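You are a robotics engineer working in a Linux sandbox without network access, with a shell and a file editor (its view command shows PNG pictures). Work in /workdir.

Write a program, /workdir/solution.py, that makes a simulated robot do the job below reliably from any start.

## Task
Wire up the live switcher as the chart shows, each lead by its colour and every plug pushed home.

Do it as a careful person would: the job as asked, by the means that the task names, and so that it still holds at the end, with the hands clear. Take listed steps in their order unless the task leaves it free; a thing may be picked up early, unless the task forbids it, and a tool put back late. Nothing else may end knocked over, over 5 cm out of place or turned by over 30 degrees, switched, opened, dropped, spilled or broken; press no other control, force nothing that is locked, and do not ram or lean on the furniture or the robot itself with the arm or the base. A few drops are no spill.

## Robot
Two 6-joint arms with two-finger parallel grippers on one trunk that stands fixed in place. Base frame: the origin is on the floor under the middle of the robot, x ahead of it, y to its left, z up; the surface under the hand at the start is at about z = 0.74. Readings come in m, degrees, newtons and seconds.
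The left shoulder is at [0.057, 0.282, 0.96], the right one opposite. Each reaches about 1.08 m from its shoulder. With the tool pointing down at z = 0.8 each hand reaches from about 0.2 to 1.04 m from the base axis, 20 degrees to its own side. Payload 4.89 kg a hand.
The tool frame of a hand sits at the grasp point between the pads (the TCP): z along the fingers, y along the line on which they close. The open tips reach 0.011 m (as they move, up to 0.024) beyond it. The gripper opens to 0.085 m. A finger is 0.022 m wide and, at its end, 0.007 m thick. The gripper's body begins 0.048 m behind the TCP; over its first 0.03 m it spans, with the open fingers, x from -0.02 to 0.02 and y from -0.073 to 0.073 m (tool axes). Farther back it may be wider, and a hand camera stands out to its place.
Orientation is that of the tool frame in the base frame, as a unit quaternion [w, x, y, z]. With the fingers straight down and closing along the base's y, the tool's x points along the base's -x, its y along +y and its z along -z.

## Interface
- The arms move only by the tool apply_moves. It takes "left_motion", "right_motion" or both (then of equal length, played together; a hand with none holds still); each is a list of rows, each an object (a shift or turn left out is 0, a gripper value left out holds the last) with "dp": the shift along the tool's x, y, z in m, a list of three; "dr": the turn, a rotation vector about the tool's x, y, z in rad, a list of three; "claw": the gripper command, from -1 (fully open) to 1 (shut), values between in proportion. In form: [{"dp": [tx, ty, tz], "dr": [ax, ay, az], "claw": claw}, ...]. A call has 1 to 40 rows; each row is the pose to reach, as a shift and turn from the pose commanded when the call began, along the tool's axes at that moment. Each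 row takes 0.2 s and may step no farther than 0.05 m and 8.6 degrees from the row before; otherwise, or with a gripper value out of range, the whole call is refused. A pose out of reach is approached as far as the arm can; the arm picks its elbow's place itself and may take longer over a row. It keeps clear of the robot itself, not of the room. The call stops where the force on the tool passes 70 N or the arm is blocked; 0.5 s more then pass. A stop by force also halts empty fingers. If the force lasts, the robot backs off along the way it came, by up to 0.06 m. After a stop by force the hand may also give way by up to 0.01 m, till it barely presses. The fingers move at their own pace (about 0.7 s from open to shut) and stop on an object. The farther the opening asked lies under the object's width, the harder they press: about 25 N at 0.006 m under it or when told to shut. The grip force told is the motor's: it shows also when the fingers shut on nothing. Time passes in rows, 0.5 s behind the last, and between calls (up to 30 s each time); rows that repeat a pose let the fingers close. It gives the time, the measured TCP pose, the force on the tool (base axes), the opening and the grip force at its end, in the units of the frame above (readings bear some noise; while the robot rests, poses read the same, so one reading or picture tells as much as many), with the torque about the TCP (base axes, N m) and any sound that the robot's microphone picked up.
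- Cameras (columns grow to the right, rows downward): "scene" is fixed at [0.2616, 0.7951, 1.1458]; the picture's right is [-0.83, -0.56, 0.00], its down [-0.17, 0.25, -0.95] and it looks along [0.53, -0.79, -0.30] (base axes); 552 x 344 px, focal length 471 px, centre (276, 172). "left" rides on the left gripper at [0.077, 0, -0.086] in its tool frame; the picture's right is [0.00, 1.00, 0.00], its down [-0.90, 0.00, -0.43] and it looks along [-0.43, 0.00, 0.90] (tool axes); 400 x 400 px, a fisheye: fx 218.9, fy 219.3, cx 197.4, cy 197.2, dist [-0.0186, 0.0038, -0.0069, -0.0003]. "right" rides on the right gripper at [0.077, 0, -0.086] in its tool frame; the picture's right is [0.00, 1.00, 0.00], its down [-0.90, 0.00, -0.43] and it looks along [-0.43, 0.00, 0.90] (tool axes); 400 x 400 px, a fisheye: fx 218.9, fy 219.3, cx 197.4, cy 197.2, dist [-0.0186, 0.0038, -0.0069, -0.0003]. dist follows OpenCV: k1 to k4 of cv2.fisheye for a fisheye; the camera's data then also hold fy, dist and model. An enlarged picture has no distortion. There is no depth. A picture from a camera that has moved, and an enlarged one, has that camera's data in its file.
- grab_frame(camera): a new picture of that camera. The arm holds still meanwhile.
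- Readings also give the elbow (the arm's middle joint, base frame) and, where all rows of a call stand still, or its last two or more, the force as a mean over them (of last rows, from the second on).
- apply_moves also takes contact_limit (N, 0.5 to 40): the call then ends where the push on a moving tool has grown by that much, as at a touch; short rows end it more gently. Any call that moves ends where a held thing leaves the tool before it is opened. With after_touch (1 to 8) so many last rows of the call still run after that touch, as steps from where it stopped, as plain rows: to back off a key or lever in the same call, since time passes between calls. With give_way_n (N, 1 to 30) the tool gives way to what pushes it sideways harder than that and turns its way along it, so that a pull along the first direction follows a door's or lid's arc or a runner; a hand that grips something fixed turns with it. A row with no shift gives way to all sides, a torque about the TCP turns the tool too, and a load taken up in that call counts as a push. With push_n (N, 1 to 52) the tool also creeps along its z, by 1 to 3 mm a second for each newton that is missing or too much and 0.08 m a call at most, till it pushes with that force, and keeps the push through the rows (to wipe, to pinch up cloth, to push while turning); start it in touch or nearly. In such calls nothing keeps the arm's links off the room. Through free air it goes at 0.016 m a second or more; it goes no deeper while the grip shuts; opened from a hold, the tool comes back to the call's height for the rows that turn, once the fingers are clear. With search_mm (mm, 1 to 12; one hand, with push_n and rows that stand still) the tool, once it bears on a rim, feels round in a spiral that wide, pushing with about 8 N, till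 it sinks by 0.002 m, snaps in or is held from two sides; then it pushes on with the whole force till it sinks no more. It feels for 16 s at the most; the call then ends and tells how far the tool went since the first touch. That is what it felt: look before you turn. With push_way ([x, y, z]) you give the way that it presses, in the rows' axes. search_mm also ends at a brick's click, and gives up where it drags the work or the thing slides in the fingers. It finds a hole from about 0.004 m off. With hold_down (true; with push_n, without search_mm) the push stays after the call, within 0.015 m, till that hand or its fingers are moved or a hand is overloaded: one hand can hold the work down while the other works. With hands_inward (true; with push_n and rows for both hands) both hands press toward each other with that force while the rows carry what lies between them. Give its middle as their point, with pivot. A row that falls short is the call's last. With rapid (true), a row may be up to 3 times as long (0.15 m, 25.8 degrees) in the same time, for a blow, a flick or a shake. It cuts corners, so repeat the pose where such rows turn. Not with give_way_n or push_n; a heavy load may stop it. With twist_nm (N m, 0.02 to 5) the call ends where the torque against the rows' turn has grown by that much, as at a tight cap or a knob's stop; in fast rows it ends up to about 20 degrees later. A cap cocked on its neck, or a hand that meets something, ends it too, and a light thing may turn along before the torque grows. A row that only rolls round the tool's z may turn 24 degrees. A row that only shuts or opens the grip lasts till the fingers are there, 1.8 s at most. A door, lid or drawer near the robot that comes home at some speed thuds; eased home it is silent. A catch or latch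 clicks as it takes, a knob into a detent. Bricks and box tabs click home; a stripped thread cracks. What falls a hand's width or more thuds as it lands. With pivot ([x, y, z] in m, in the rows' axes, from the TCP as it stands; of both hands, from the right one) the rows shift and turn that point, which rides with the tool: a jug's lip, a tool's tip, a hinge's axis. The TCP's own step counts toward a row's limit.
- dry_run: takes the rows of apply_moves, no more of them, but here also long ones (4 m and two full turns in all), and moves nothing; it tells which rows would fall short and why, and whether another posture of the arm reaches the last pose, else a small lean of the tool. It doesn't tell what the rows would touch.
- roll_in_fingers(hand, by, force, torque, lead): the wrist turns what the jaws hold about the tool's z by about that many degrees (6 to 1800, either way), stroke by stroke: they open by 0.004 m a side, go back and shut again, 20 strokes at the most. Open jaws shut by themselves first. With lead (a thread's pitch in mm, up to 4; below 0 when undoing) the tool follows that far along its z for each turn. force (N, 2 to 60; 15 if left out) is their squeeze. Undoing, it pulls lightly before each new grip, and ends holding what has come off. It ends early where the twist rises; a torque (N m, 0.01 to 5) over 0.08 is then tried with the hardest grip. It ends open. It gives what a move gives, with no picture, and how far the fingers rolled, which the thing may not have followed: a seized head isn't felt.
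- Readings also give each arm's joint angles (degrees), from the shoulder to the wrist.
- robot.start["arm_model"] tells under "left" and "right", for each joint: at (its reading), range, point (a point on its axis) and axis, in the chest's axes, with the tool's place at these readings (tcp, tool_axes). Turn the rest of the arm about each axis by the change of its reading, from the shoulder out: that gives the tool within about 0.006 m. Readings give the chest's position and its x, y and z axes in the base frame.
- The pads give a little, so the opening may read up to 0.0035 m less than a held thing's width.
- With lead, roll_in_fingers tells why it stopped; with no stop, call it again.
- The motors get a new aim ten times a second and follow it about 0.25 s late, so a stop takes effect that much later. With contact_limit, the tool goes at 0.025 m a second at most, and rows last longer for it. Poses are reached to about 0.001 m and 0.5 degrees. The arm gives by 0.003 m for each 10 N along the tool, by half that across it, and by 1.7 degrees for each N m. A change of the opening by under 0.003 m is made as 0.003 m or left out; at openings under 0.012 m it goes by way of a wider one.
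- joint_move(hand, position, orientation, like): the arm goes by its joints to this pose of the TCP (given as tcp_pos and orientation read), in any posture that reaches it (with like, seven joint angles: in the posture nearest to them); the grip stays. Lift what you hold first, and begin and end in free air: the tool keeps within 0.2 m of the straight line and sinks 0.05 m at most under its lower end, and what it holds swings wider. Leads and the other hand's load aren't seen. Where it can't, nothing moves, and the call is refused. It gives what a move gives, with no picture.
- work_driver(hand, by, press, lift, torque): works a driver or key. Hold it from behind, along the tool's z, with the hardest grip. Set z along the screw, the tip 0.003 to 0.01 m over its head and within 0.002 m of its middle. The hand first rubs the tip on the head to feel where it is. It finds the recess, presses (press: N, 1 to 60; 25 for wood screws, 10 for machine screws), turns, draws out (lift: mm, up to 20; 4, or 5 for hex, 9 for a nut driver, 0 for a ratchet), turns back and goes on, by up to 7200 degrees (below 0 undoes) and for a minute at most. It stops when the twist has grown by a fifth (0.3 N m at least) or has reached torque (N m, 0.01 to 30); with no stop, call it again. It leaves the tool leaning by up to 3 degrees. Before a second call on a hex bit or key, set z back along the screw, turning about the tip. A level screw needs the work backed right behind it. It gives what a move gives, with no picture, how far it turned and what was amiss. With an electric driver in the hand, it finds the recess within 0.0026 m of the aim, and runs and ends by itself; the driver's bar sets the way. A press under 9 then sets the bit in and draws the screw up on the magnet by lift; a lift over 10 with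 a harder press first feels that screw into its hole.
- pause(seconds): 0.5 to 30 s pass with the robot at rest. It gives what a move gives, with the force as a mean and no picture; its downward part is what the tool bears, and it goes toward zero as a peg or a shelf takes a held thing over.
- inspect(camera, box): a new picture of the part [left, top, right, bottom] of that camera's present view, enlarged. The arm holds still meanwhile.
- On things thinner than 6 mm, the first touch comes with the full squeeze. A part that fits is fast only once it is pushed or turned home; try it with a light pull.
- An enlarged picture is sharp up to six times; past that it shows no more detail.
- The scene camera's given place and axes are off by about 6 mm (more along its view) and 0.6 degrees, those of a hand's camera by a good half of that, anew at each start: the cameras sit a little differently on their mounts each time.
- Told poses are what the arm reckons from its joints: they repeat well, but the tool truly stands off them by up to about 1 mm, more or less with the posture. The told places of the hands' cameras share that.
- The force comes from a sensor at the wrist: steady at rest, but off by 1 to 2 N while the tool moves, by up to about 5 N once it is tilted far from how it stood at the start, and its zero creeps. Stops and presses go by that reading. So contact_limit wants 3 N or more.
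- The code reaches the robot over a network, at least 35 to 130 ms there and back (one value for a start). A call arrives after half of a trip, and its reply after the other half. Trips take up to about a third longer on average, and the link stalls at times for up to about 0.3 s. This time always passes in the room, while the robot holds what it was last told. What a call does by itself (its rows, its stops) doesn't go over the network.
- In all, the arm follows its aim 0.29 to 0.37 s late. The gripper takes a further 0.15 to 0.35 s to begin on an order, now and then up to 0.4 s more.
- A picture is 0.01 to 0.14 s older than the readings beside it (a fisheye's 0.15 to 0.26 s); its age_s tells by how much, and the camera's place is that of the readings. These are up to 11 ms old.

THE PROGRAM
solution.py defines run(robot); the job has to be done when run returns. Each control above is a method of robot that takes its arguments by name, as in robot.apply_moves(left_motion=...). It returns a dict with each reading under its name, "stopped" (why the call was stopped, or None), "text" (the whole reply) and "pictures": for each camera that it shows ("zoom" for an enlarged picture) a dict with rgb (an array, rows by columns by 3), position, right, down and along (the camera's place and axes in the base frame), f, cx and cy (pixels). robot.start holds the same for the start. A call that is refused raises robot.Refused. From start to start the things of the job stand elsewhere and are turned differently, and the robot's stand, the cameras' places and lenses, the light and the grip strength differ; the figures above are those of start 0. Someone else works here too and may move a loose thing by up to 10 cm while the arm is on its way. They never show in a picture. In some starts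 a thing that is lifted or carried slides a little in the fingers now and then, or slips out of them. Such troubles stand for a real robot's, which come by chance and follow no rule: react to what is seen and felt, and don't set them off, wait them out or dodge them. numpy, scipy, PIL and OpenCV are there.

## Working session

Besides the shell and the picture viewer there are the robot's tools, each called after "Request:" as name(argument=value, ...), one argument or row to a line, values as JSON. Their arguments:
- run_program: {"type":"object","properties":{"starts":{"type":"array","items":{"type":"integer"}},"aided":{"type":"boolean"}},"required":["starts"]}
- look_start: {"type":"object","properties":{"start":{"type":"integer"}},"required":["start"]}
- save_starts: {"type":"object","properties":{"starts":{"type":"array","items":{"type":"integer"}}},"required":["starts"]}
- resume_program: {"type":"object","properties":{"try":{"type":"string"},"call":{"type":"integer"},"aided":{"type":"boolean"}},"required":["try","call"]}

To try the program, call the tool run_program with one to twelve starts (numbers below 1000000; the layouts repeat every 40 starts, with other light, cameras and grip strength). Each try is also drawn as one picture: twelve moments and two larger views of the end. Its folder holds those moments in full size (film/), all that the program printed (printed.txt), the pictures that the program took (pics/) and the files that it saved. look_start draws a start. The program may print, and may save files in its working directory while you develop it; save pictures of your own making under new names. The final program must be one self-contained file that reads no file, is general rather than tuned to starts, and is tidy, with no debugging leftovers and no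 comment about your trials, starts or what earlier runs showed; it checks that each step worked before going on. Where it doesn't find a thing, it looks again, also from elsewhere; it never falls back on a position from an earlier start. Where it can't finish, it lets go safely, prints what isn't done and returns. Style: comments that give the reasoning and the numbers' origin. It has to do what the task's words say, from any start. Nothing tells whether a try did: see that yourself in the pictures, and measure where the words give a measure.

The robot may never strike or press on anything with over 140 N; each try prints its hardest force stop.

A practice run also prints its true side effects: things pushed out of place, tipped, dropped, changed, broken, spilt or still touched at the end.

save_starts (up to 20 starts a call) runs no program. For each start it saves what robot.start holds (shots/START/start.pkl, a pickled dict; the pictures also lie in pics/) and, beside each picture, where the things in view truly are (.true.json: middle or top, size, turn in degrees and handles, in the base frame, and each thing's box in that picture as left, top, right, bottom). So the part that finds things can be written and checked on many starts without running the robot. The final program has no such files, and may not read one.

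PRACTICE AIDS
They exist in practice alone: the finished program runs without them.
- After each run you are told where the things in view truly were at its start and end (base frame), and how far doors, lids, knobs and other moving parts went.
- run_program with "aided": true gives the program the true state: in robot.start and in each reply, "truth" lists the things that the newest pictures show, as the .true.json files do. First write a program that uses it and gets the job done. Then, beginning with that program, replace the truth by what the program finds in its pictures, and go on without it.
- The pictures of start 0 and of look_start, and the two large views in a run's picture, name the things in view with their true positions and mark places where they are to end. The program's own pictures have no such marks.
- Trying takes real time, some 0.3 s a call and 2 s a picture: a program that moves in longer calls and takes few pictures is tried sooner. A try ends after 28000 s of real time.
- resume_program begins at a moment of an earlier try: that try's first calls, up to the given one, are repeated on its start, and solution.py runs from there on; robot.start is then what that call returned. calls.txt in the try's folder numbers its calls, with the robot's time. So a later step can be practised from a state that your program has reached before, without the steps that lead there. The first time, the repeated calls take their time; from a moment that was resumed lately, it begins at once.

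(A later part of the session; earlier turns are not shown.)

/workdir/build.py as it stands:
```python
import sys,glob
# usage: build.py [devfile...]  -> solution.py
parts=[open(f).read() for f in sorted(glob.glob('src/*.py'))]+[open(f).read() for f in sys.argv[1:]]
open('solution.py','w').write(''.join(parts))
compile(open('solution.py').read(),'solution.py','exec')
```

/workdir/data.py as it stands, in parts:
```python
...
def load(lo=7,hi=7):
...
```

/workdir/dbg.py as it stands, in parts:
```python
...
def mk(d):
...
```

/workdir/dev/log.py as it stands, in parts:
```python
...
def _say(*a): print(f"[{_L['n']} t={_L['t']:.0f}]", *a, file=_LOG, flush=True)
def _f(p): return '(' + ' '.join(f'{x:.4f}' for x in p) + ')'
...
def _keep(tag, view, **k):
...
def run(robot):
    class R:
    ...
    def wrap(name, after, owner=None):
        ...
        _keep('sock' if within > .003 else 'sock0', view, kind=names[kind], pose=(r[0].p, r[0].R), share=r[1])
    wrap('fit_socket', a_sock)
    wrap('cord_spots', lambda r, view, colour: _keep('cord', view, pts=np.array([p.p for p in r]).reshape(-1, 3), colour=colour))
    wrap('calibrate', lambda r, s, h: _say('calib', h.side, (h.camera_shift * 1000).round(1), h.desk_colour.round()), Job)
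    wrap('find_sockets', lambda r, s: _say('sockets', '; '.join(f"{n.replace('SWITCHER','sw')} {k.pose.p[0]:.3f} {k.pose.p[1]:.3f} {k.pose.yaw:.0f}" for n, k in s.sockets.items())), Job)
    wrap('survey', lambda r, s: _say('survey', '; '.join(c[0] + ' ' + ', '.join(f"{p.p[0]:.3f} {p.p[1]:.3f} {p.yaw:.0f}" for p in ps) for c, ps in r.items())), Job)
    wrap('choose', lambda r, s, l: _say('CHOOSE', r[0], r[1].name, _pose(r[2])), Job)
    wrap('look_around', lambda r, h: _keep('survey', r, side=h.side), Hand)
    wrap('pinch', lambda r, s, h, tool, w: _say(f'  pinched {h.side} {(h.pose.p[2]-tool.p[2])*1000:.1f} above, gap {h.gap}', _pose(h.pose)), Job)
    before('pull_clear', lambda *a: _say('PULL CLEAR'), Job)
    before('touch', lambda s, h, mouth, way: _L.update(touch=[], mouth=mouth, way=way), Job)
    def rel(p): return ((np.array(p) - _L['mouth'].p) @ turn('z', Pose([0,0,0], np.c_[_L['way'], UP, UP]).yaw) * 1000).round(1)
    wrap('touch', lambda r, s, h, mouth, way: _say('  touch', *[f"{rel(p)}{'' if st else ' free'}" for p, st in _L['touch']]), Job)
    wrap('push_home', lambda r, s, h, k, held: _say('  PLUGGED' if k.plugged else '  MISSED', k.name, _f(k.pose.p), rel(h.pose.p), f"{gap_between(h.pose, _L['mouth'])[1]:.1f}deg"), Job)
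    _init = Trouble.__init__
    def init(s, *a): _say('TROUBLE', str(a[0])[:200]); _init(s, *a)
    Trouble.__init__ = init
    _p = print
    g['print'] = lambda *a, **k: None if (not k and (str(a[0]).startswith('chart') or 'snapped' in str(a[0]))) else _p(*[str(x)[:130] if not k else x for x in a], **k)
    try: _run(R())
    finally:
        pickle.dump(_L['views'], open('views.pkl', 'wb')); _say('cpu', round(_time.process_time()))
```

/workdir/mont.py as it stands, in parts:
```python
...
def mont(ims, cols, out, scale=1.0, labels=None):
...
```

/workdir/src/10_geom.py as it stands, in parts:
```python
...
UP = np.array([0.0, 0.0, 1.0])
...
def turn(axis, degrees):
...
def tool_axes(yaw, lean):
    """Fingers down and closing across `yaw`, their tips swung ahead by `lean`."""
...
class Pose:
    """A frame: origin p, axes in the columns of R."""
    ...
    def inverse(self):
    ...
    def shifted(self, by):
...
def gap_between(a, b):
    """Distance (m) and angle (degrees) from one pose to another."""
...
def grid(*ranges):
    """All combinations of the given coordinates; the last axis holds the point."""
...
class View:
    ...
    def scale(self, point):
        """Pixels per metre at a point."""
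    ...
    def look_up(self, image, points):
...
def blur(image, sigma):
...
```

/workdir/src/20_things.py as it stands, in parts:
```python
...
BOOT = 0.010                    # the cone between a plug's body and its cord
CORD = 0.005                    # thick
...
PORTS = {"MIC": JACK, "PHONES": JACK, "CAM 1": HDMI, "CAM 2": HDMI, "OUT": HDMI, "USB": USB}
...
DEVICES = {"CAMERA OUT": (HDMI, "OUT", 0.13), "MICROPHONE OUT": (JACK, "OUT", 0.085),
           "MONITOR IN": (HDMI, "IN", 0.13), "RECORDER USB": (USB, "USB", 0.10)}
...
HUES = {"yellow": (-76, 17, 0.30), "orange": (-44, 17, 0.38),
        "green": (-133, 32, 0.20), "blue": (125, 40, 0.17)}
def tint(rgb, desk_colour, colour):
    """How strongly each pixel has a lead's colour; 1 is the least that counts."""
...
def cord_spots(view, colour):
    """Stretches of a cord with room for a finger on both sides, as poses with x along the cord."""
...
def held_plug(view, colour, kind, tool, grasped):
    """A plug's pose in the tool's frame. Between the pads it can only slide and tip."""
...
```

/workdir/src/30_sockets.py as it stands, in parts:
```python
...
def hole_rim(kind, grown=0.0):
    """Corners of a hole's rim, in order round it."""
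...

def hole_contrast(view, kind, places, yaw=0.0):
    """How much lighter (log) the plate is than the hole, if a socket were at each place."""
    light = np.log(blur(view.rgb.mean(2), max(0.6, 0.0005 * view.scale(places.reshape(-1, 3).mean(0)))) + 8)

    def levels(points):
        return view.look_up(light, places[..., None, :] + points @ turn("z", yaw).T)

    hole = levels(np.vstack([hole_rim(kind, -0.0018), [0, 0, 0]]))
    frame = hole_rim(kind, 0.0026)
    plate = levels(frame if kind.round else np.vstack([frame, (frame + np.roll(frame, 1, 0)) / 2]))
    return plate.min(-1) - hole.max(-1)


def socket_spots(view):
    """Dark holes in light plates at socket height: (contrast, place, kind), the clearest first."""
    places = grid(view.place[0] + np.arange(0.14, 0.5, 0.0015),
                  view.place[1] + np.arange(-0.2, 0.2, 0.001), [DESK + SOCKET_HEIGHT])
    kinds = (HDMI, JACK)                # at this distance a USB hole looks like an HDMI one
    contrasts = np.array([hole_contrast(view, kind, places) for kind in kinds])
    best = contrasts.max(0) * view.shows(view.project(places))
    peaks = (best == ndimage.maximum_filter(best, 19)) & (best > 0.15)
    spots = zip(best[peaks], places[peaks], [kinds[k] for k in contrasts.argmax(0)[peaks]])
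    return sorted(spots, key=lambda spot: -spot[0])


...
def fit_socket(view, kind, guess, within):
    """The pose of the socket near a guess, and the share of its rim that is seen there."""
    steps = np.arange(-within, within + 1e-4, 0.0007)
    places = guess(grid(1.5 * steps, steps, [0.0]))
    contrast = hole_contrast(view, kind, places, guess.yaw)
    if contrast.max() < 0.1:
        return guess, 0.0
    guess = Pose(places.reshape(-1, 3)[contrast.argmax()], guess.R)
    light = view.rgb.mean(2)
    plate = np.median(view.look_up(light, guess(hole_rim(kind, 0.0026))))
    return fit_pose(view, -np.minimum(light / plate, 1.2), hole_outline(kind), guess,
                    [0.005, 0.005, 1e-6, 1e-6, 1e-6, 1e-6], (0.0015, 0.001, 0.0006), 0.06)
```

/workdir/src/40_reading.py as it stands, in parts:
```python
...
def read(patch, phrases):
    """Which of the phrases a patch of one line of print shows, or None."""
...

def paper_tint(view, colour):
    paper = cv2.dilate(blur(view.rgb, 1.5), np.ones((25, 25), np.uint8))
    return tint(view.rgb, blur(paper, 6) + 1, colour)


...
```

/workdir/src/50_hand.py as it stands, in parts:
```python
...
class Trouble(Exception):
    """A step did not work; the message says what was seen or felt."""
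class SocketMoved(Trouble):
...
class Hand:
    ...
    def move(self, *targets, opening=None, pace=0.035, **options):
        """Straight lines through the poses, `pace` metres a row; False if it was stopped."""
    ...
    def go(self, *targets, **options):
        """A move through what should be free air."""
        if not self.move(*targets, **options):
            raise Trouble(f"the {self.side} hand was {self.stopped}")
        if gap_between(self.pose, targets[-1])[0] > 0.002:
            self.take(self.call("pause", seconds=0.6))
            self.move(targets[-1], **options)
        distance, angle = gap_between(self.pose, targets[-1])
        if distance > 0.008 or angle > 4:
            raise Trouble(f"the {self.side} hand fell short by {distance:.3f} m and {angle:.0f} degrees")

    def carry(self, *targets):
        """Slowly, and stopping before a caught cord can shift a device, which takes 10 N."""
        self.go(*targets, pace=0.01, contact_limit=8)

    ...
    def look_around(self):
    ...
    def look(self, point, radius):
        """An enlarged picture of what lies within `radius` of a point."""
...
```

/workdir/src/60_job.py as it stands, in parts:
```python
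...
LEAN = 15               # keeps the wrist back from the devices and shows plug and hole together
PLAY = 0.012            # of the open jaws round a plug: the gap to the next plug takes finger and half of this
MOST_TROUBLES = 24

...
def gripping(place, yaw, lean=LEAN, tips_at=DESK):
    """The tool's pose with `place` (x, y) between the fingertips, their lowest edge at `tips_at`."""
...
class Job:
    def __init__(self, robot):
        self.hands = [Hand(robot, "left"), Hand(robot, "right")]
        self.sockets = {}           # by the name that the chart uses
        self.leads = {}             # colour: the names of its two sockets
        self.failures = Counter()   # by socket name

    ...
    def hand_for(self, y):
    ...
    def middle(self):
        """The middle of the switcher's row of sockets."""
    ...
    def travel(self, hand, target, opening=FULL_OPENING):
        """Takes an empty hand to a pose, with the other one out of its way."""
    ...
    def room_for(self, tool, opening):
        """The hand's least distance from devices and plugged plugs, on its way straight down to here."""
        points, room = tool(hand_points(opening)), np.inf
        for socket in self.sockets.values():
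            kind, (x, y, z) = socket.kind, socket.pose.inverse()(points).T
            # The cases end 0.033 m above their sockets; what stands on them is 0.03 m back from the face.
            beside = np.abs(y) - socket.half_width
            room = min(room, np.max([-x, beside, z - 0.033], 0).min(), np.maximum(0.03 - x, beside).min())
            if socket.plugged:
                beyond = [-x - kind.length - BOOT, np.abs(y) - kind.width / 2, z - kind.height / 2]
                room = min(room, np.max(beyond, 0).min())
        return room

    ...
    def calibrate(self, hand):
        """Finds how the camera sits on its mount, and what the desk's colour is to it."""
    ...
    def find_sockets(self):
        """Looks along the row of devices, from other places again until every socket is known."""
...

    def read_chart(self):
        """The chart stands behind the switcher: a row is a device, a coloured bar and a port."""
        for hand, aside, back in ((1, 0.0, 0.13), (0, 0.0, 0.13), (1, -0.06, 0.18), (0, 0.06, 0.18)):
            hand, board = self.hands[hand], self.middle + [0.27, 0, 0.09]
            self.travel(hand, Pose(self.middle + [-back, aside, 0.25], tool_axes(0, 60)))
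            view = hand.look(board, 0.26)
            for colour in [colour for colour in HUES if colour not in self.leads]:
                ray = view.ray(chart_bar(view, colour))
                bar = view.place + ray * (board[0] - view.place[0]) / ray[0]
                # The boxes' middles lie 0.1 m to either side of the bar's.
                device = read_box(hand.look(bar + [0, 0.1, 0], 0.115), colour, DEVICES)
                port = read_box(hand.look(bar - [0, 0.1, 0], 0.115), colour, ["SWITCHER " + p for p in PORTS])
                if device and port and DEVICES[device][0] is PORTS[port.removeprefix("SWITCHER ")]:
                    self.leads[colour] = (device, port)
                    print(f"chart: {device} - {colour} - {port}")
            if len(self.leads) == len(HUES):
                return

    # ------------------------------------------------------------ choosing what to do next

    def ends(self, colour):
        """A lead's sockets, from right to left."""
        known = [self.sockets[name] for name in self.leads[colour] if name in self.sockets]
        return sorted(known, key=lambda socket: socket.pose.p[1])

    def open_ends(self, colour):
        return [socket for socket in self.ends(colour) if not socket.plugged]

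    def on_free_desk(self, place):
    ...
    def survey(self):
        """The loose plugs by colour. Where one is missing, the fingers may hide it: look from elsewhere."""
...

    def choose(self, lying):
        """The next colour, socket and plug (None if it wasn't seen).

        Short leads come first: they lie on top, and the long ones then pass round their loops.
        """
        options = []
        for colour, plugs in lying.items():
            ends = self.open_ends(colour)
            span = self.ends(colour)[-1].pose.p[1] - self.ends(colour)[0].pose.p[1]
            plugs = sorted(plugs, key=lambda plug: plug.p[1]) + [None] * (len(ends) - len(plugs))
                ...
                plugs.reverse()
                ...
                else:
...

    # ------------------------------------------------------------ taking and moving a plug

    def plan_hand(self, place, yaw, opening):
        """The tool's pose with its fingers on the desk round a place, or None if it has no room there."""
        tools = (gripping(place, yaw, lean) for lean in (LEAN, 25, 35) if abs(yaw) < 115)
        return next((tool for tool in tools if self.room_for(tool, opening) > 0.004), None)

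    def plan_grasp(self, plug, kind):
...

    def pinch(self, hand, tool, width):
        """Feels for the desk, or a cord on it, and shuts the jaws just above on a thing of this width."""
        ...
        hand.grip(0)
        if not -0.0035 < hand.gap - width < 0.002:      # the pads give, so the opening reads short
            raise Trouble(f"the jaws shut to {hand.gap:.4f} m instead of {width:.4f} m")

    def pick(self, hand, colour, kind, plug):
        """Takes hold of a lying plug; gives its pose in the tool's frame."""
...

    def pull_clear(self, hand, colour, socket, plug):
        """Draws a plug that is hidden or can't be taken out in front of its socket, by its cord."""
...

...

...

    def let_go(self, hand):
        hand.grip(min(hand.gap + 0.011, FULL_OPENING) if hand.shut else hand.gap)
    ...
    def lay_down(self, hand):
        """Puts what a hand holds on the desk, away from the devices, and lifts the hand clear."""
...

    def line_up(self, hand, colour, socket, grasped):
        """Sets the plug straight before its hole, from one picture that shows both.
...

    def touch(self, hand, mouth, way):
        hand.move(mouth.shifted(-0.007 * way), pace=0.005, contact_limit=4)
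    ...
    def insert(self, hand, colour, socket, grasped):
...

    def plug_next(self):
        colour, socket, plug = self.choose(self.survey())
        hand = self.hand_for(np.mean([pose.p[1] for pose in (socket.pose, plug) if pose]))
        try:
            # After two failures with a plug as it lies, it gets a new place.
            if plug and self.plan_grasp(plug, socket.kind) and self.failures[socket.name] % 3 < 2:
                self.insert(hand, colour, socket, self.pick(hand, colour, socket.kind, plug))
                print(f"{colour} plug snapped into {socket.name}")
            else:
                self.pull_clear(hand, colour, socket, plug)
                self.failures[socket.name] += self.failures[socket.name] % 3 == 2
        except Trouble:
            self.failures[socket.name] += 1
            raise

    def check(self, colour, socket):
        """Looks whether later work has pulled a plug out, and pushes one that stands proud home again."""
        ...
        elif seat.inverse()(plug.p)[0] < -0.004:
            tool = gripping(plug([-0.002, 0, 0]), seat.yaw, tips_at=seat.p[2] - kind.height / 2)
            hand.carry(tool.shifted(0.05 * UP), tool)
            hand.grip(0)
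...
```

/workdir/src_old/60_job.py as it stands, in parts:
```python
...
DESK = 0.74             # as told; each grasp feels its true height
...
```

View /workdir/v/a.png

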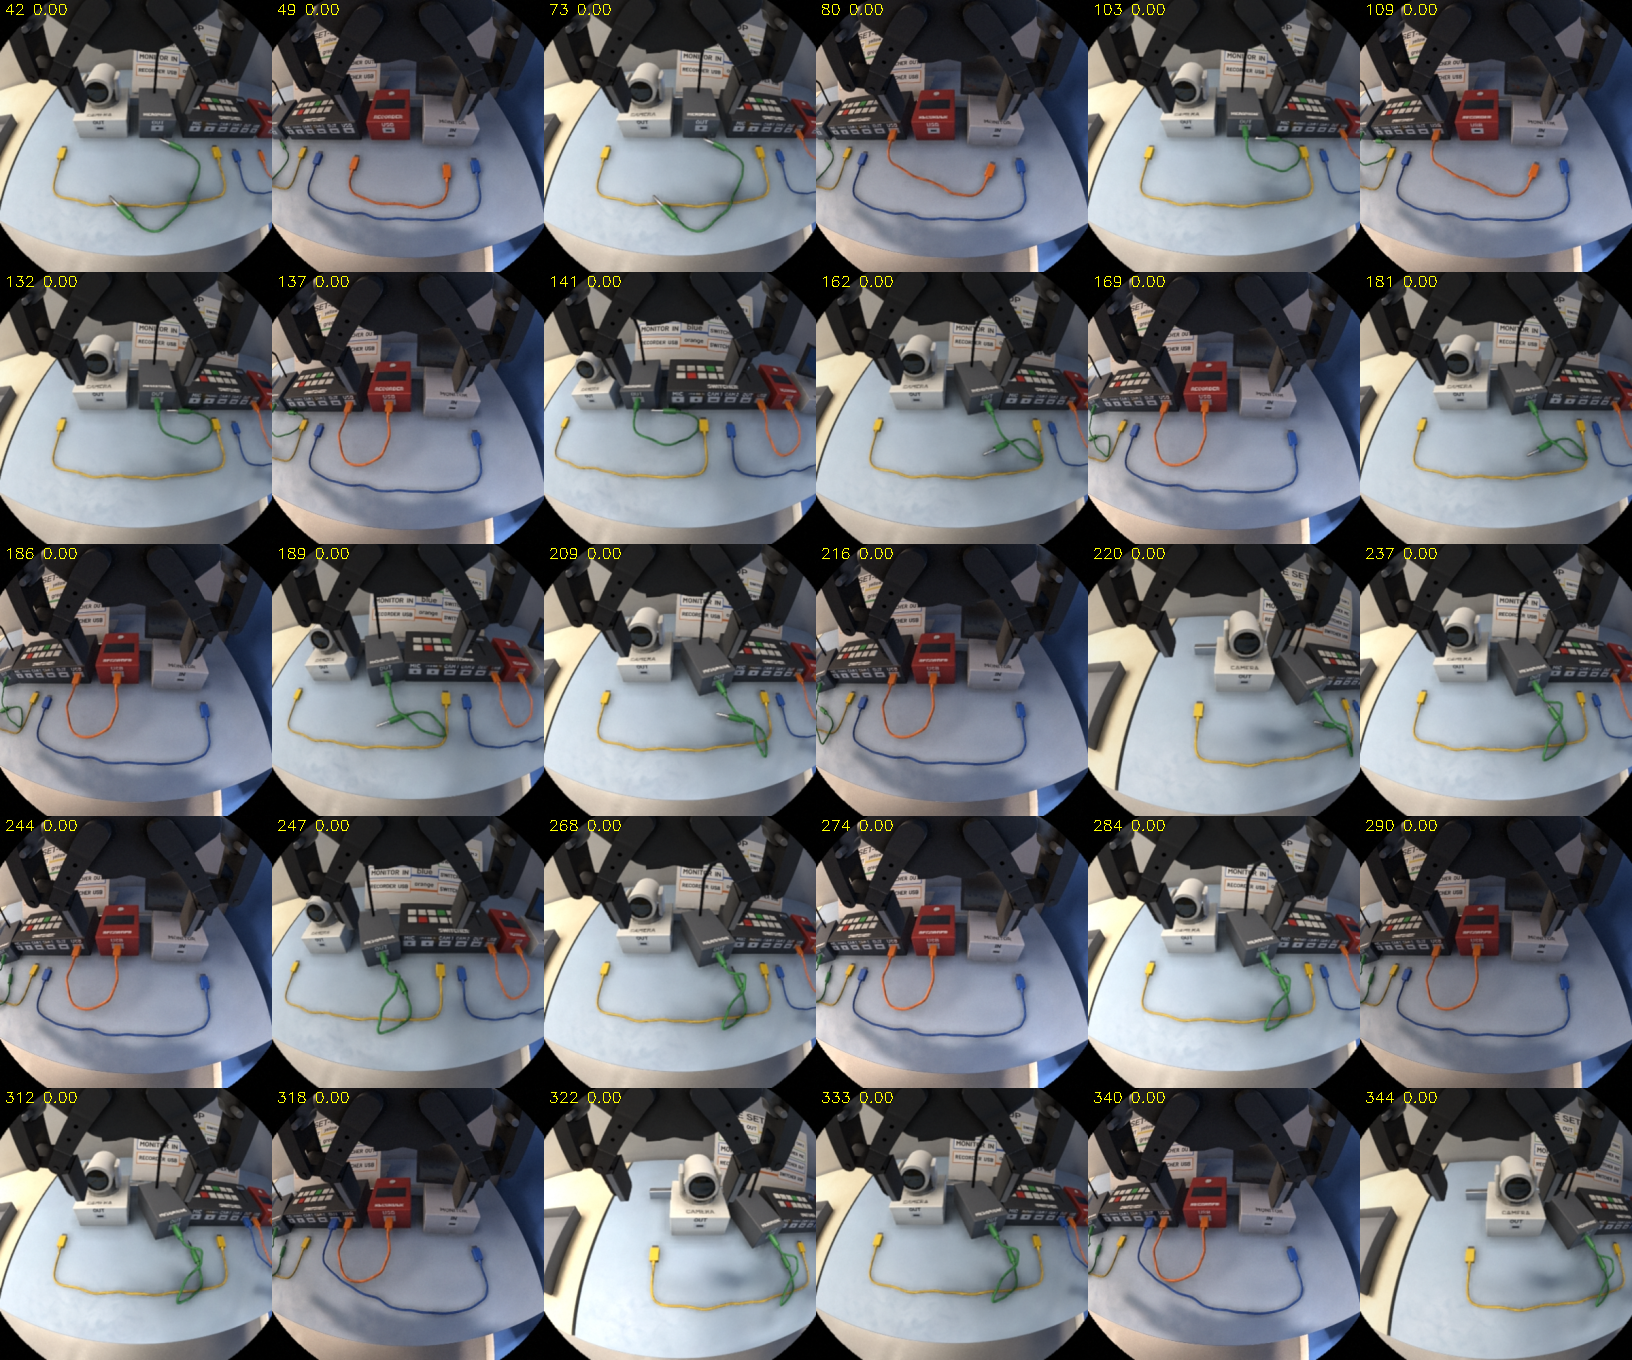

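```bash
cd /workdir && cp -r src src_016 && python3 - <<'E'
import re
def sub(path, old, new):
    s=open(path).read(); assert s.count(old)==1,(path,s.count(old),old[:60]); open(path,'w').write(s.replace(old,new))
def between(path, a, b, new):
    s=open(path).read(); i=s.index(a); j=s.index(b,i) if b else len(s); open(path,'w').write(s[:i]+new+s[j:])

# sockets: half rings
p='src/30_sockets.py'
between(p,'def hole_contrast','def socket_spots','''def hole_contrast(view, kind, places, yaw=0.0):
    """How much lighter (log) than the hole each half of the plate is, if a socket were at each place."""
    light = np.log(blur(view.rgb.mean(2), max(0.6, 0.0005 * view.scale(places.reshape(-1, 3).mean(0)))) + 8)

    def levels(points):
        return view.look_up(light, places[..., None, :] + points @ turn("z", yaw).T)

    hole = levels(np.vstack([hole_rim(kind, -0.0018), [0, 0, 0]])).max(-1)
    frame = hole_rim(kind, 0.0026)
    frame = frame if kind.round else np.vstack([frame, (frame + np.roll(frame, 1, 0)) / 2])
    return np.array([levels(frame[side * frame[:, 1] > -1e-6]).min(-1) - hole for side in (-1, 1)])


''')
sub(p,'np.array([hole_contrast(view, kind, places) for kind in kinds])','np.array([hole_contrast(view, kind, places).min(0) for kind in kinds])')
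sub(p,'''    contrast = hole_contrast(view, kind, places, guess.yaw)
''','''    halves = hole_contrast(view, kind, places, guess.yaw)
    contrast = 0.7 * halves.max(0) + 0.3 * halves.min(0)        # a finger may hide one side
''')

# chart
p='src/40_reading.py'
between(p,'def paper_tint',None,'''def sheet(view, middle, half_width, half_height, cell):
    """A picture redrawn on an upright sheet that faces the robot, and the place of each pixel."""
    places = middle + grid([0.0], -np.arange(-half_width, half_width, cell),
                           -np.arange(-half_height, half_height, cell)).swapaxes(0, 1)
    return view.look_up(view.rgb, places), places


def paper_tint(rgb, colour):
    paper = cv2.dilate(blur(rgb, 1.5), np.ones((25, 25), np.uint8))
    return tint(rgb, blur(paper, 6) + 1, colour)


def chart_bar(view, board, colour):
    """The middle of the thick line of this colour, which is some 0.08 m long."""
    rgb, places = sheet(view, board, 0.22, 0.16, 0.0017)
    lines = cv2.blur(np.minimum(paper_tint(rgb, colour), 4), (45, 3))
    score = lines - np.maximum(np.roll(lines, 7, 0), np.roll(lines, -7, 0))
    return places.reshape(-1, 3)[score.argmax()]


def read_box(view, middle, colour, phrases):
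    """The text inside the frame of this colour, or None if the frame isn't seen whole."""
    rgb, _ = sheet(view, middle, 0.12, 0.06, 0.0006)
    frame = cv2.dilate((paper_tint(rgb, colour) > 0.7).astype(np.uint8), np.ones((3, 3), np.uint8))
    areas, _ = ndimage.label(ndimage.binary_fill_holes(frame) & (frame == 0))
    sizes = np.bincount(areas.ravel())[1:]
    if not len(sizes) or sizes.max() < 4000:
        return None
    pixels = np.argwhere(areas == 1 + sizes.argmax())[:, ::-1]
    corners = [pixels[np.argmax(pixels @ way)] for way in ([-1, -1], [1, -1], [1, 1], [-1, 1])]
    flatten = cv2.getPerspectiveTransform(np.float32(corners), np.float32([[-2, -6], [302, -6], [302, 76], [-2, 76]]))
    return read(cv2.warpPerspective(rgb.mean(2), flatten, (300, 70)), phrases)
''')

p='src/50_hand.py'
sub(p,'''hand was {self.stopped}")''','''hand was {self.stopped.split(';')[0]}")''')
sub(p,'''        """Slowly, and stopping before a caught cord can shift a device, which takes 10 N."""
        self.go(*targets, pace=0.01, contact_limit=8)''','''        """Slowly, and stopping before a caught cord drags a device along; the lightest goes at 6 N."""
        self.go(*targets, pace=0.01, contact_limit=6)''')

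p='src/60_job.py'
sub(p,'''            if socket.plugged:
                beyond = [-x - kind.length - BOOT, np.abs(y) - kind.width / 2, z - kind.height / 2]
                room = min(room, np.max(beyond, 0).min())
        return room''','''            if socket.plugged:      # the plug, and its cord for as far as that stands out stiffly
                for length, half_width in ((kind.length + BOOT, kind.width / 2), (kind.length + 0.045, 0)):
                    room = min(room, np.max([-x - length, np.abs(y) - half_width, z - kind.height / 2], 0).min())
        return room''')
between(p,'    def read_chart','    # ------------------------------------------------------------ choosing','''    def read_chart(self):
        """The chart stands behind the switcher: a row is a device, a coloured bar and a port.

        The microphone's neck may stand before some boxes; those are read from farther aside.
        """
        board, devices, ports = self.middle + [0.27, 0, 0.09], {}, {}
        # The boxes' middles lie 0.1 m to either side of the bar's.
        columns = ((devices, 0.1, DEVICES), (ports, -0.1, ["SWITCHER " + port for port in PORTS]))
        for aside in (-0.03, -0.18, -0.32, 0.06, 0.34):
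            hand, eye = self.hands[aside < 0], self.middle + [-0.12, aside, 0.25]
            self.travel(hand, Pose(eye, tool_axes(np.degrees(np.arctan2(-aside, 0.45)), 60)))
            view = hand.look(board, 0.26)
            for colour, (texts, offset, phrases) in itertools.product(HUES, columns):
                if not texts.get(colour):
                    box = chart_bar(view, board, colour) + [0, offset, 0]
                    texts[colour] = read_box(hand.look(box, 0.115), box, colour, phrases)
            if all(devices.values()) and all(ports.values()):
                break
        for colour in filter(ports.get, HUES):
            kind = PORTS[ports[colour].removeprefix("SWITCHER ")]
            # A box that stayed hidden can only name a device that takes this plug and has no other row.
            names = [devices[colour]] if devices[colour] else set(DEVICES) - set(devices.values())
            fitting = [name for name in names if DEVICES[name][0] is kind]
            if len(fitting) == 1:
                self.leads[colour] = (fitting[0], ports[colour])
                print(f"chart: {fitting[0]} - {colour} - {ports[colour]}")

''')
sub(p,'''        self.failures = Counter()   # by socket name''','''        self.tries = Counter()      # by socket name''')
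between(p,'    def choose','    # ------------------------------------------------------------ taking','''    def span(self, colour):
        return self.ends(colour)[-1].pose.p[1] - self.ends(colour)[0].pose.p[1]

    def pair_up(self, lying):
        """(colour, socket, plug) for each open socket, with no lead crossing itself; None for an unseen plug."""
        for colour, plugs in lying.items():
            ends = self.open_ends(colour)
            plugs = sorted(plugs, key=lambda plug: plug.p[1]) + [None] * (len(ends) - len(plugs))
            if plugs[0] and not plugs[-1] and plugs[0].p[1] > ends[0].pose.p[1] + self.span(colour) / 2:
                plugs.reverse()
            yield from ((colour, socket, plug) for socket, plug in zip(ends, plugs))

    def choose(self, pairs):
        """The pair to do next. The weights, in metres of way, only rank the reasons against each other."""
        def out_of_reach():
            return {socket.name for _, socket, plug in pairs if plug and not self.plan_grasp(plug, socket.kind)}

        def cost(pair):
            colour, socket, plug = pair
            socket.plugged = True
            buried = out_of_reach() - stuck - {socket.name}
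            socket.plugged = False
            # A cord is stiff enough to push its other plug along, toward the devices. So the plug with the
            # shorter way goes first, and one that is out of reach is drawn clear while both ends are loose.
            way = np.linalg.norm(plug.p - socket.pose.p) if plug else 0.4
            other_stuck = bool(stuck & set(self.leads[colour])) and socket.name not in stuck
            # Short leads lie on top, and the long ones then pass round their loops.
            return way + 2 * self.span(colour) + 0.7 * len(buried) + 0.4 * other_stuck + 0.1 * self.tries[socket.name]

        stuck = out_of_reach()
        return min(pairs, key=cost)

''')
between(p,'    def pull_clear','    def let_go','''    def cord_hold(self, view, colour, near):
        """The stretch of a lying cord nearest to a place that a hand has room for, and the tool's pose there."""
        plugged = [socket.pose.p for socket in self.ends(colour) if socket.plugged]
        for spot in sorted(cord_spots(view, colour), key=lambda spot: np.linalg.norm(spot.p - near)):
            # Near a plugged end the cord hangs in the air.
            if self.on_free_desk(spot.p) and all(np.linalg.norm(spot.p - p) > 0.11 for p in plugged):
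                tool = self.plan_hand(spot.p, spot.yaw, 0.02)
                if tool:
                    return spot, tool
        raise Trouble(f"the {colour} cord can't be taken either")

    def pull_clear(self, hand, colour, socket, plug, others):
        """Draws a plug that is hidden or can't be taken out in front of its socket, by its cord."""
        near = plug([-socket.kind.length / 2 - BOOT - 0.013, 0, 0]) if plug else socket.pose.p
        self.travel(hand, Pose([self.middle[0] - 0.14, near[1], DESK + 0.22], tool_axes(0, LEAN)))
        spot, tool = self.cord_hold(hand.look_around(), colour, near)
        self.travel(hand, tool.shifted(0.085 * UP), 0.02)
        spot, tool = self.cord_hold(hand.look(spot.p, 0.06), colour, near)
        hand.go(tool.shifted(0.085 * UP))
        self.pinch(hand, tool, CORD, 0.004)         # the boot may be between the pads
        # An unseen plug is taken to lie under something, a little farther along the cord.
        plug = Pose(plug.p, turn("z", plug.yaw)) if plug else spot * Pose([0.05, 0, 0])
        # The cord keeps its bend, so the plug goes with the hand as if it were held: to a free place
        # before its socket, and turned toward the devices as far as the wrist goes.
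        places = socket.pose(grid([-0.095, -0.125], [0, -0.03, 0.03], [plug.p[2] - socket.pose.p[2]]).reshape(-1, 3))
        place = max(places, key=lambda place: (bool(self.plan_grasp(Pose(place), socket.kind)),
                                               min([0.045, *(np.linalg.norm(place - p) for p in others)])))
        spin = np.clip(spot.yaw - plug.yaw, -MOST_YAW, MOST_YAW) - spot.yaw
        grasped = plug.inverse() * hand.pose.shifted(0.016 * UP)        # the fingertips pass over plugs
        path = [Pose(plug.p + share * (place - plug.p), turn("z", plug.yaw + share**2 * spin)) * grasped
                for share in np.linspace(0, 1, 6)]
        hand.move(*path, pace=0.01, contact_limit=5)                    # a cord that gets taut ends it early
        self.lay_down(hand)

''')
sub(p,'for lean in (LEAN, 25, 35) if abs(yaw) < 115)','for lean in (LEAN, 25, 35) if abs(yaw) < MOST_YAW)')
sub(p,'MOST_TROUBLES = 24','MOST_YAW = 115          # degrees that the wrist turns to either side with the fingers down\nMOST_TROUBLES = 24')
sub(p,'def pinch(self, hand, tool, width):','def pinch(self, hand, tool, width, more=0.002):')
sub(p,'hand.gap - width < 0.002:','hand.gap - width < more:')
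between(p,'    def line_up','    def touch','''    def sight(self, hand, colour, socket, grasped):
        """Finds plug and hole in one picture; gives the plug's pose in the tool's frame.

        The hole shows only in the slit between the fingers, so the hand steps aside if it isn't there.
        """
        kind, start = socket.kind, hand.pose
        for aside in (0, 0.006, -0.006):
            if aside:
                hand.carry(start.shifted(aside * socket.pose.R[:, 1]))
            view = hand.look(hand.pose(grasped([0.02, 0, 0])), 0.04)
            held, share = held_plug(view, colour, kind, hand.pose, grasped)
            if share < 0.45 or hand.gap < kind.width - 0.004:
                raise Trouble(f"the {colour} plug is no longer between the fingers")
            pose, share = fit_socket(view, kind, socket.pose, 0.007 + abs(aside))
            if share > 0.55:
                socket.pose = pose
                return held
        raise SocketMoved(f"the socket {socket.name} isn't where it was")

    def line_up(self, hand, colour, socket, grasped):
        """Sets the plug straight before its hole.

        Gives the tool's pose with the tip in the hole's mouth, and the plug's pose in the tool's frame.
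        """
        kind = socket.kind
        for _ in range(3):
            held = self.sight(hand, colour, socket, grasped)
            way, mouth = socket.pose.R[:, 0], socket.pose * Pose([-kind.nose, 0, 0]) * held.inverse()
            if self.room_for(mouth.shifted(kind.tip * way), kind.width) < 0:
                raise Trouble(f"the {colour} plug sits so that the hand would meet a device")
            before = mouth.shifted(-0.022 * way)        # from nearer, the plug hides the hole
            distance, angle = gap_between(hand.pose, before)
            if distance < 0.003 and angle < 2.5:
                break
            hand.carry(before)
        return mouth, held

''')
between(p,'    def plug_next','    def check','''    def plug_next(self):
        pairs = list(self.pair_up(self.survey()))
        colour, socket, plug = self.choose(pairs)
        hand = self.hand_for(np.mean([pose.p[1] for pose in (socket.pose, plug) if pose]))
        self.tries[socket.name] += 1
        # After two failures with a plug as it lies, it gets a new place.
        if plug and self.plan_grasp(plug, socket.kind) and self.tries[socket.name] % 3:
            self.insert(hand, colour, socket, self.pick(hand, colour, socket.kind, plug))
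            print(f"{colour} plug snapped into {socket.name}")
        else:
            self.pull_clear(hand, colour, socket, plug, [p.p for _, _, p in pairs if p and p is not plug])

''')
sub(p,'''            tool = gripping(plug([-0.002, 0, 0]), seat.yaw, tips_at=seat.p[2] - kind.height / 2)
''','''            socket.pose = Pose(socket.pose.p, turn("z", plug.yaw))      # the device may have turned with it
            tool = gripping(plug([-0.002, 0, 0]), plug.yaw, tips_at=seat.p[2] - kind.height / 2)
''')
p='dev/log.py'
sub(p,"lambda r, s, h, tool, w: _say(f'  pinched","lambda r, s, h, tool, *w: _say(f'  pinched")
sub(p,"    _init = Trouble.__init__","""    def a_box(r, view, middle, colour, phrases):
        _keep('box', view, middle=middle, colour=colour, text=r)
        if not r: _say('  box unread', colour, _f(middle))
    wrap('read_box', a_box)
    wrap('chart_bar', lambda r, view, board, colour: _keep('bar', view, board=board, colour=colour, pts=r[None]))
    wrap('read_chart', lambda r, s: _say('chart', '; '.join(f'{c} {a} {b}' for c, (a, b) in s.leads.items())), Job)
    _init = Trouble.__init__""")
E
cat > dev/chart.py <<'E'


import pickle
def run(robot):
    job = Job(robot); V = []; log = open('log.txt', 'w')
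    for hand in job.hands: job.calibrate(hand)
    job.find_sockets(); self = job
    def keep(tag, view, **k):
        d = dict(view.__dict__); d['rgb'] = d['rgb'].astype(np.uint8); V.append((tag, aside, d, k))
    board = self.middle + [0.27, 0, 0.09]
    columns = ((0.1, DEVICES), (-0.1, ["SWITCHER " + port for port in PORTS]))
    for aside in (-0.03, -0.18, -0.32, 0.06, 0.34):
        hand, eye = self.hands[aside < 0], self.middle + [-0.12, aside, 0.25]
        try: self.travel(hand, Pose(eye, tool_axes(np.degrees(np.arctan2(-aside, 0.45)), 60)))
        except Trouble as t: print(aside, t, file=log); continue
        view = hand.look(board, 0.26); keep('bar', view, board=board); out = []
        for colour, (offset, phrases) in itertools.product(HUES, columns):
            box = chart_bar(view, board, colour) + [0, offset, 0]
            v = hand.look(box, 0.115); out.append(read_box(v, box, colour, phrases)); keep('box', v, middle=box, colour=colour, side=offset)
        print(aside, out, file=log)
    pickle.dump(V, open('views.pkl', 'wb')); print(robot.start['arm_model']['left']['range'], file=log); log.close()
E
python3 build.py dev/chart.py && python3 -c "import solution"
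```

```text
(no output)
```

Request:
run_program(
  starts=[25,21],
  aided=true,
)

```text
start 25: the program ran to its end; ended at 55 s after 86 calls; force stops 0; side effects: none; picture: runs/017_start25/film.png
truly, at the start (base frame, m): yellow lead middle [0.692, 0.289, 0.743]; yellow plug middle [0.809, 0.473, 0.746], turned -96.0 degrees; yellow plug middle [0.771, 0.085, 0.746], turned -96.0 degrees; green lead middle [0.694, 0.232, 0.743]; green plug middle [0.772, 0.336, 0.747], turned -91.0 degrees; green plug middle [0.769, 0.126, 0.747], turned -91.0 degrees; blue lead middle [0.691, -0.165, 0.744]; blue plug middle [0.774, 0.026, 0.746], turned -93.0 degrees; blue plug middle [0.796, -0.361, 0.746], turned -90.0 degrees; orange lead middle [0.684, -0.106, 0.744]; orange plug middle [0.784, -0.033, 0.745], turned -112.0 degrees; orange plug middle [0.707, -0.226, 0.746], turned -111.0 degrees; remote camera middle [0.918, 0.375, 0.817], turned -87.0 degrees; desk microphone middle [0.895, 0.221, 0.872], turned -91.0 degrees
truly, at the end (base frame, m): yellow lead middle [0.692, 0.289, 0.743]; yellow plug middle [0.809, 0.473, 0.746], turned -96.0 degrees; yellow plug middle [0.771, 0.085, 0.746], turned -96.0 degrees; green lead middle [0.694, 0.232, 0.743]; green plug middle [0.772, 0.336, 0.747], turned -91.0 degrees; green plug middle [0.769, 0.126, 0.747], turned -91.0 degrees; blue lead middle [0.691, -0.165, 0.744]; blue plug middle [0.774, 0.026, 0.746], turned -93.0 degrees; blue plug middle [0.796, -0.361, 0.746], turned -90.0 degrees; orange lead middle [0.684, -0.106, 0.744]; orange plug middle [0.784, -0.033, 0.745], turned -112.0 degrees; orange plug middle [0.707, -0.226, 0.746], turned -111.0 degrees; remote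 camera middle [0.918, 0.375, 0.817], turned -87.0 degrees; monitor middle [0.919, -0.32, 0.842], turned -90.0 degrees; desk microphone middle [0.895, 0.221, 0.872], turned -91.0 degrees; recorder middle [0.919, -0.175, 0.775], turned -90.0 degrees

start 21: the program ran to its end; ended at 49 s after 79 calls; force stops 0; side effects: none; picture: runs/017_start21/film.png
truly, at the start (base frame, m): yellow lead middle [0.611, 0.119, 0.743]; yellow plug middle [0.705, 0.316, 0.746], turned -89.0 degrees; yellow plug middle [0.713, -0.074, 0.746], turned -89.0 degrees; green lead middle [0.663, 0.137, 0.743]; green plug middle [0.74, 0.241, 0.747], turned -90.0 degrees; green plug middle [0.738, 0.031, 0.747], turned -90.0 degrees; blue lead middle [0.681, -0.291, 0.744]; blue plug middle [0.78, -0.083, 0.746], turned -92.0 degrees; blue plug middle [0.762, -0.473, 0.746], turned -93.0 degrees; orange lead middle [0.686, -0.252, 0.744]; orange plug middle [0.789, -0.185, 0.745], turned -115.0 degrees; orange plug middle [0.704, -0.374, 0.746], turned -113.0 degrees; monitor middle [0.902, -0.425, 0.842], turned -92.0 degrees; recorder middle [0.919, -0.275, 0.775], turned -90.0 degrees; switcher middle [0.919, -0.07, 0.78], turned -90.0 degrees
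truly, at the end (base frame, m): yellow lead middle [0.611, 0.119, 0.743]; yellow plug middle [0.705, 0.316, 0.746], turned -89.0 degrees; yellow plug middle [0.713, -0.074, 0.746], turned -89.0 degrees; green lead middle [0.663, 0.137, 0.743]; green plug middle [0.74, 0.241, 0.747], turned -90.0 degrees; green plug middle [0.738, 0.031, 0.747], turned -90.0 degrees; blue lead middle [0.681, -0.291, 0.744]; blue plug middle [0.78, -0.083, 0.746], turned -92.0 degrees; blue plug middle [0.762, -0.473, 0.746], turned -93.0 degrees; orange lead middle [0.686, -0.252, 0.744]; orange plug middle [0.789, -0.185, 0.745], turned -115.0 degrees; orange plug middle [0.704, -0.374, 0.746], turned -113.0 degrees; monitor middle [0.902, -0.425, 0.842], turned -92.0 degrees; remote camera middle [0.92, 0.265, 0.817], turned -90.0 degrees; recorder middle [0.919, -0.275, 0.775], turned -90.0 degrees; desk microphone middle [0.92, 0.13, 0.872], turned -90.0 degrees
```

```bash
cd /workdir && cat runs/017_start2*/log.txt | cut -c1-260; python3 - <<'E'
from dbg import *
import pickle
ims=[];L=[]
for r in ('017_start25','017_start21'):
    for t,a,d,k in pickle.load(open(f'runs/{r}/views.pkl','rb')):
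        if t=='bar':
            v=mk(d); rgb,pl=sheet(v,k['board'],0.22,0.16,0.0017); im=np.ascontiguousarray(rgb[...,::-1].astype(np.uint8))
            for c in HUES:
                b=chart_bar(v,k['board'],c); i=np.unravel_index(np.linalg.norm(pl-b,axis=-1).argmin(),pl.shape[:2]); cv2.circle(im,(int(i[1]),int(i[0])),2,(255,0,255),-1)
            ims.append(im);L.append(str(a))
mont(ims,5,'v/a.png',1.3,L)
E
```

```text
-0.03 ['CAMERA OUT', 'SWITCHER CAM 2', None, 'SWITCHER USB', 'MICROPHONE OUT', 'SWITCHER MIC', 'MONITOR IN', 'SWITCHER OUT']
-0.18 ['CAMERA OUT', 'SWITCHER CAM 2', None, None, 'MICROPHONE OUT', 'SWITCHER MIC', None, 'SWITCHER OUT']
-0.32 ['CAMERA OUT', 'SWITCHER CAM 2', None, None, None, 'SWITCHER MIC', None, 'SWITCHER OUT']
0.06 [None, 'SWITCHER CAM 2', None, 'SWITCHER USB', None, 'SWITCHER MIC', None, 'SWITCHER OUT']
0.34 ['CAMERA OUT', None, None, 'SWITCHER USB', 'MICROPHONE OUT', 'SWITCHER MIC', None, 'SWITCHER OUT']
[[-170.0, 170.0], [-95.0, 112.0], [0.0, 0.0], [2.0, 164.0], [-66.0, 273.0], [-170.0, 170.0], [-175.0, 175.0]]
-0.03 ['CAMERA OUT', 'SWITCHER CAM 2', None, 'SWITCHER USB', None, 'SWITCHER MIC', None, 'SWITCHER OUT']
-0.18 ['CAMERA OUT', 'SWITCHER CAM 2', None, None, 'MICROPHONE OUT', 'SWITCHER MIC', 'MONITOR IN', 'SWITCHER OUT']
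-0.32 [None, 'SWITCHER CAM 2', None, None, 'MICROPHONE OUT', 'SWITCHER MIC', 'MONITOR IN', 'SWITCHER OUT']
0.06 [None, 'SWITCHER CAM 2', None, 'SWITCHER USB', None, 'SWITCHER MIC', None, 'SWITCHER OUT']
0.34 ['CAMERA OUT', None, None, None, 'MICROPHONE OUT', None, None, None]
[[-170.0, 170.0], [-95.0, 112.0], [0.0, 0.0], [2.0, 164.0], [-66.0, 273.0], [-170.0, 170.0], [-175.0, 175.0]]
```

View /workdir/v/a.png

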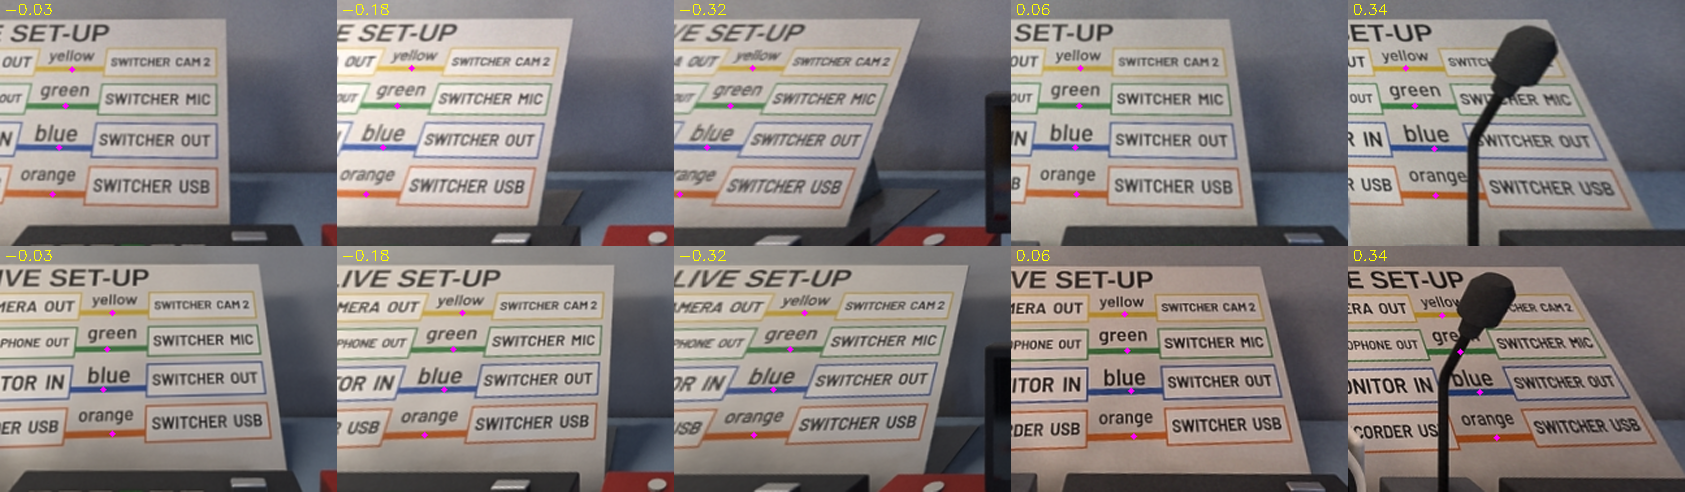

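```bash
cd /workdir && python3 - <<'E'
from dbg import *
import pickle
ims=[]
for r in ('017_start25','017_start21'):
    V={a:(mk(d),k['board']) for t,a,d,k in pickle.load(open(f'runs/{r}/views.pkl','rb')) if t=='bar'}
    b=V[-0.03][1]; mid=b-[0.27,0,0.09]
    best=[]
    for x in np.arange(0.16,0.3,0.004):
      for lean in range(10,56,3):
       for yaw in (-6,-3,0,3,6):
        P=Pose(mid+[x,0.06,0.1],turn('z',yaw)@turn('y',lean))(grid([0.],np.arange(-.08,.08,.0015),np.arange(-.07,.07,.0015)))
        a,c=[V[k][0].look_up(V[k][0].rgb[...,1],P) for k in (-0.03,-0.32)]
        a=a-blur(a,4);c=c-blur(c,4)
        best.append(((a*c).mean()/a.std()/c.std(),x,lean,yaw))
    best.sort(reverse=True); print(mid.round(3),np.round(best[:3],3))
    _,x,lean,yaw=best[0]
    P=Pose(mid+[x,0,0.1],turn('z',yaw)@turn('y',lean))(grid([0.],-np.arange(-.3,.3,.001),-np.arange(-.15,.15,.001)).swapaxes(0,1))
    for k in (-0.03,-0.18,-0.32): ims.append(V[k][0].look_up(V[k][0].rgb,P)[...,::-1].astype(np.uint8))
mont(ims,3,'v/a.png',1)
E
python3 - <<'E'
import json,glob
names=set()
for s in range(30):
    for f in glob.glob(f'/workdir/shots/{s}/pics/*.true.json'):
        d=json.load(open(f)); d=d if isinstance(d,list) else d['things']
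        names|={t['name'] for t in d}
print(names)
E
```

```text
[0.849 0.029 0.78 ] [[ 0.801  0.244 28.    -3.   ]
 [ 0.79   0.244 31.    -3.   ]
 [ 0.777  0.248 31.    -3.   ]]
[ 0.849 -0.071  0.78 ] [[ 0.724  0.26  31.     3.   ]
 [ 0.711  0.26  28.     3.   ]
 [ 0.674  0.26  28.     6.   ]]
{'orange lead', 'recorder', 'green plug', 'remote camera', 'orange plug', 'yellow lead', 'yellow plug', 'blue plug', 'desk microphone', 'green lead', 'switcher', 'monitor', 'blue lead'}
```

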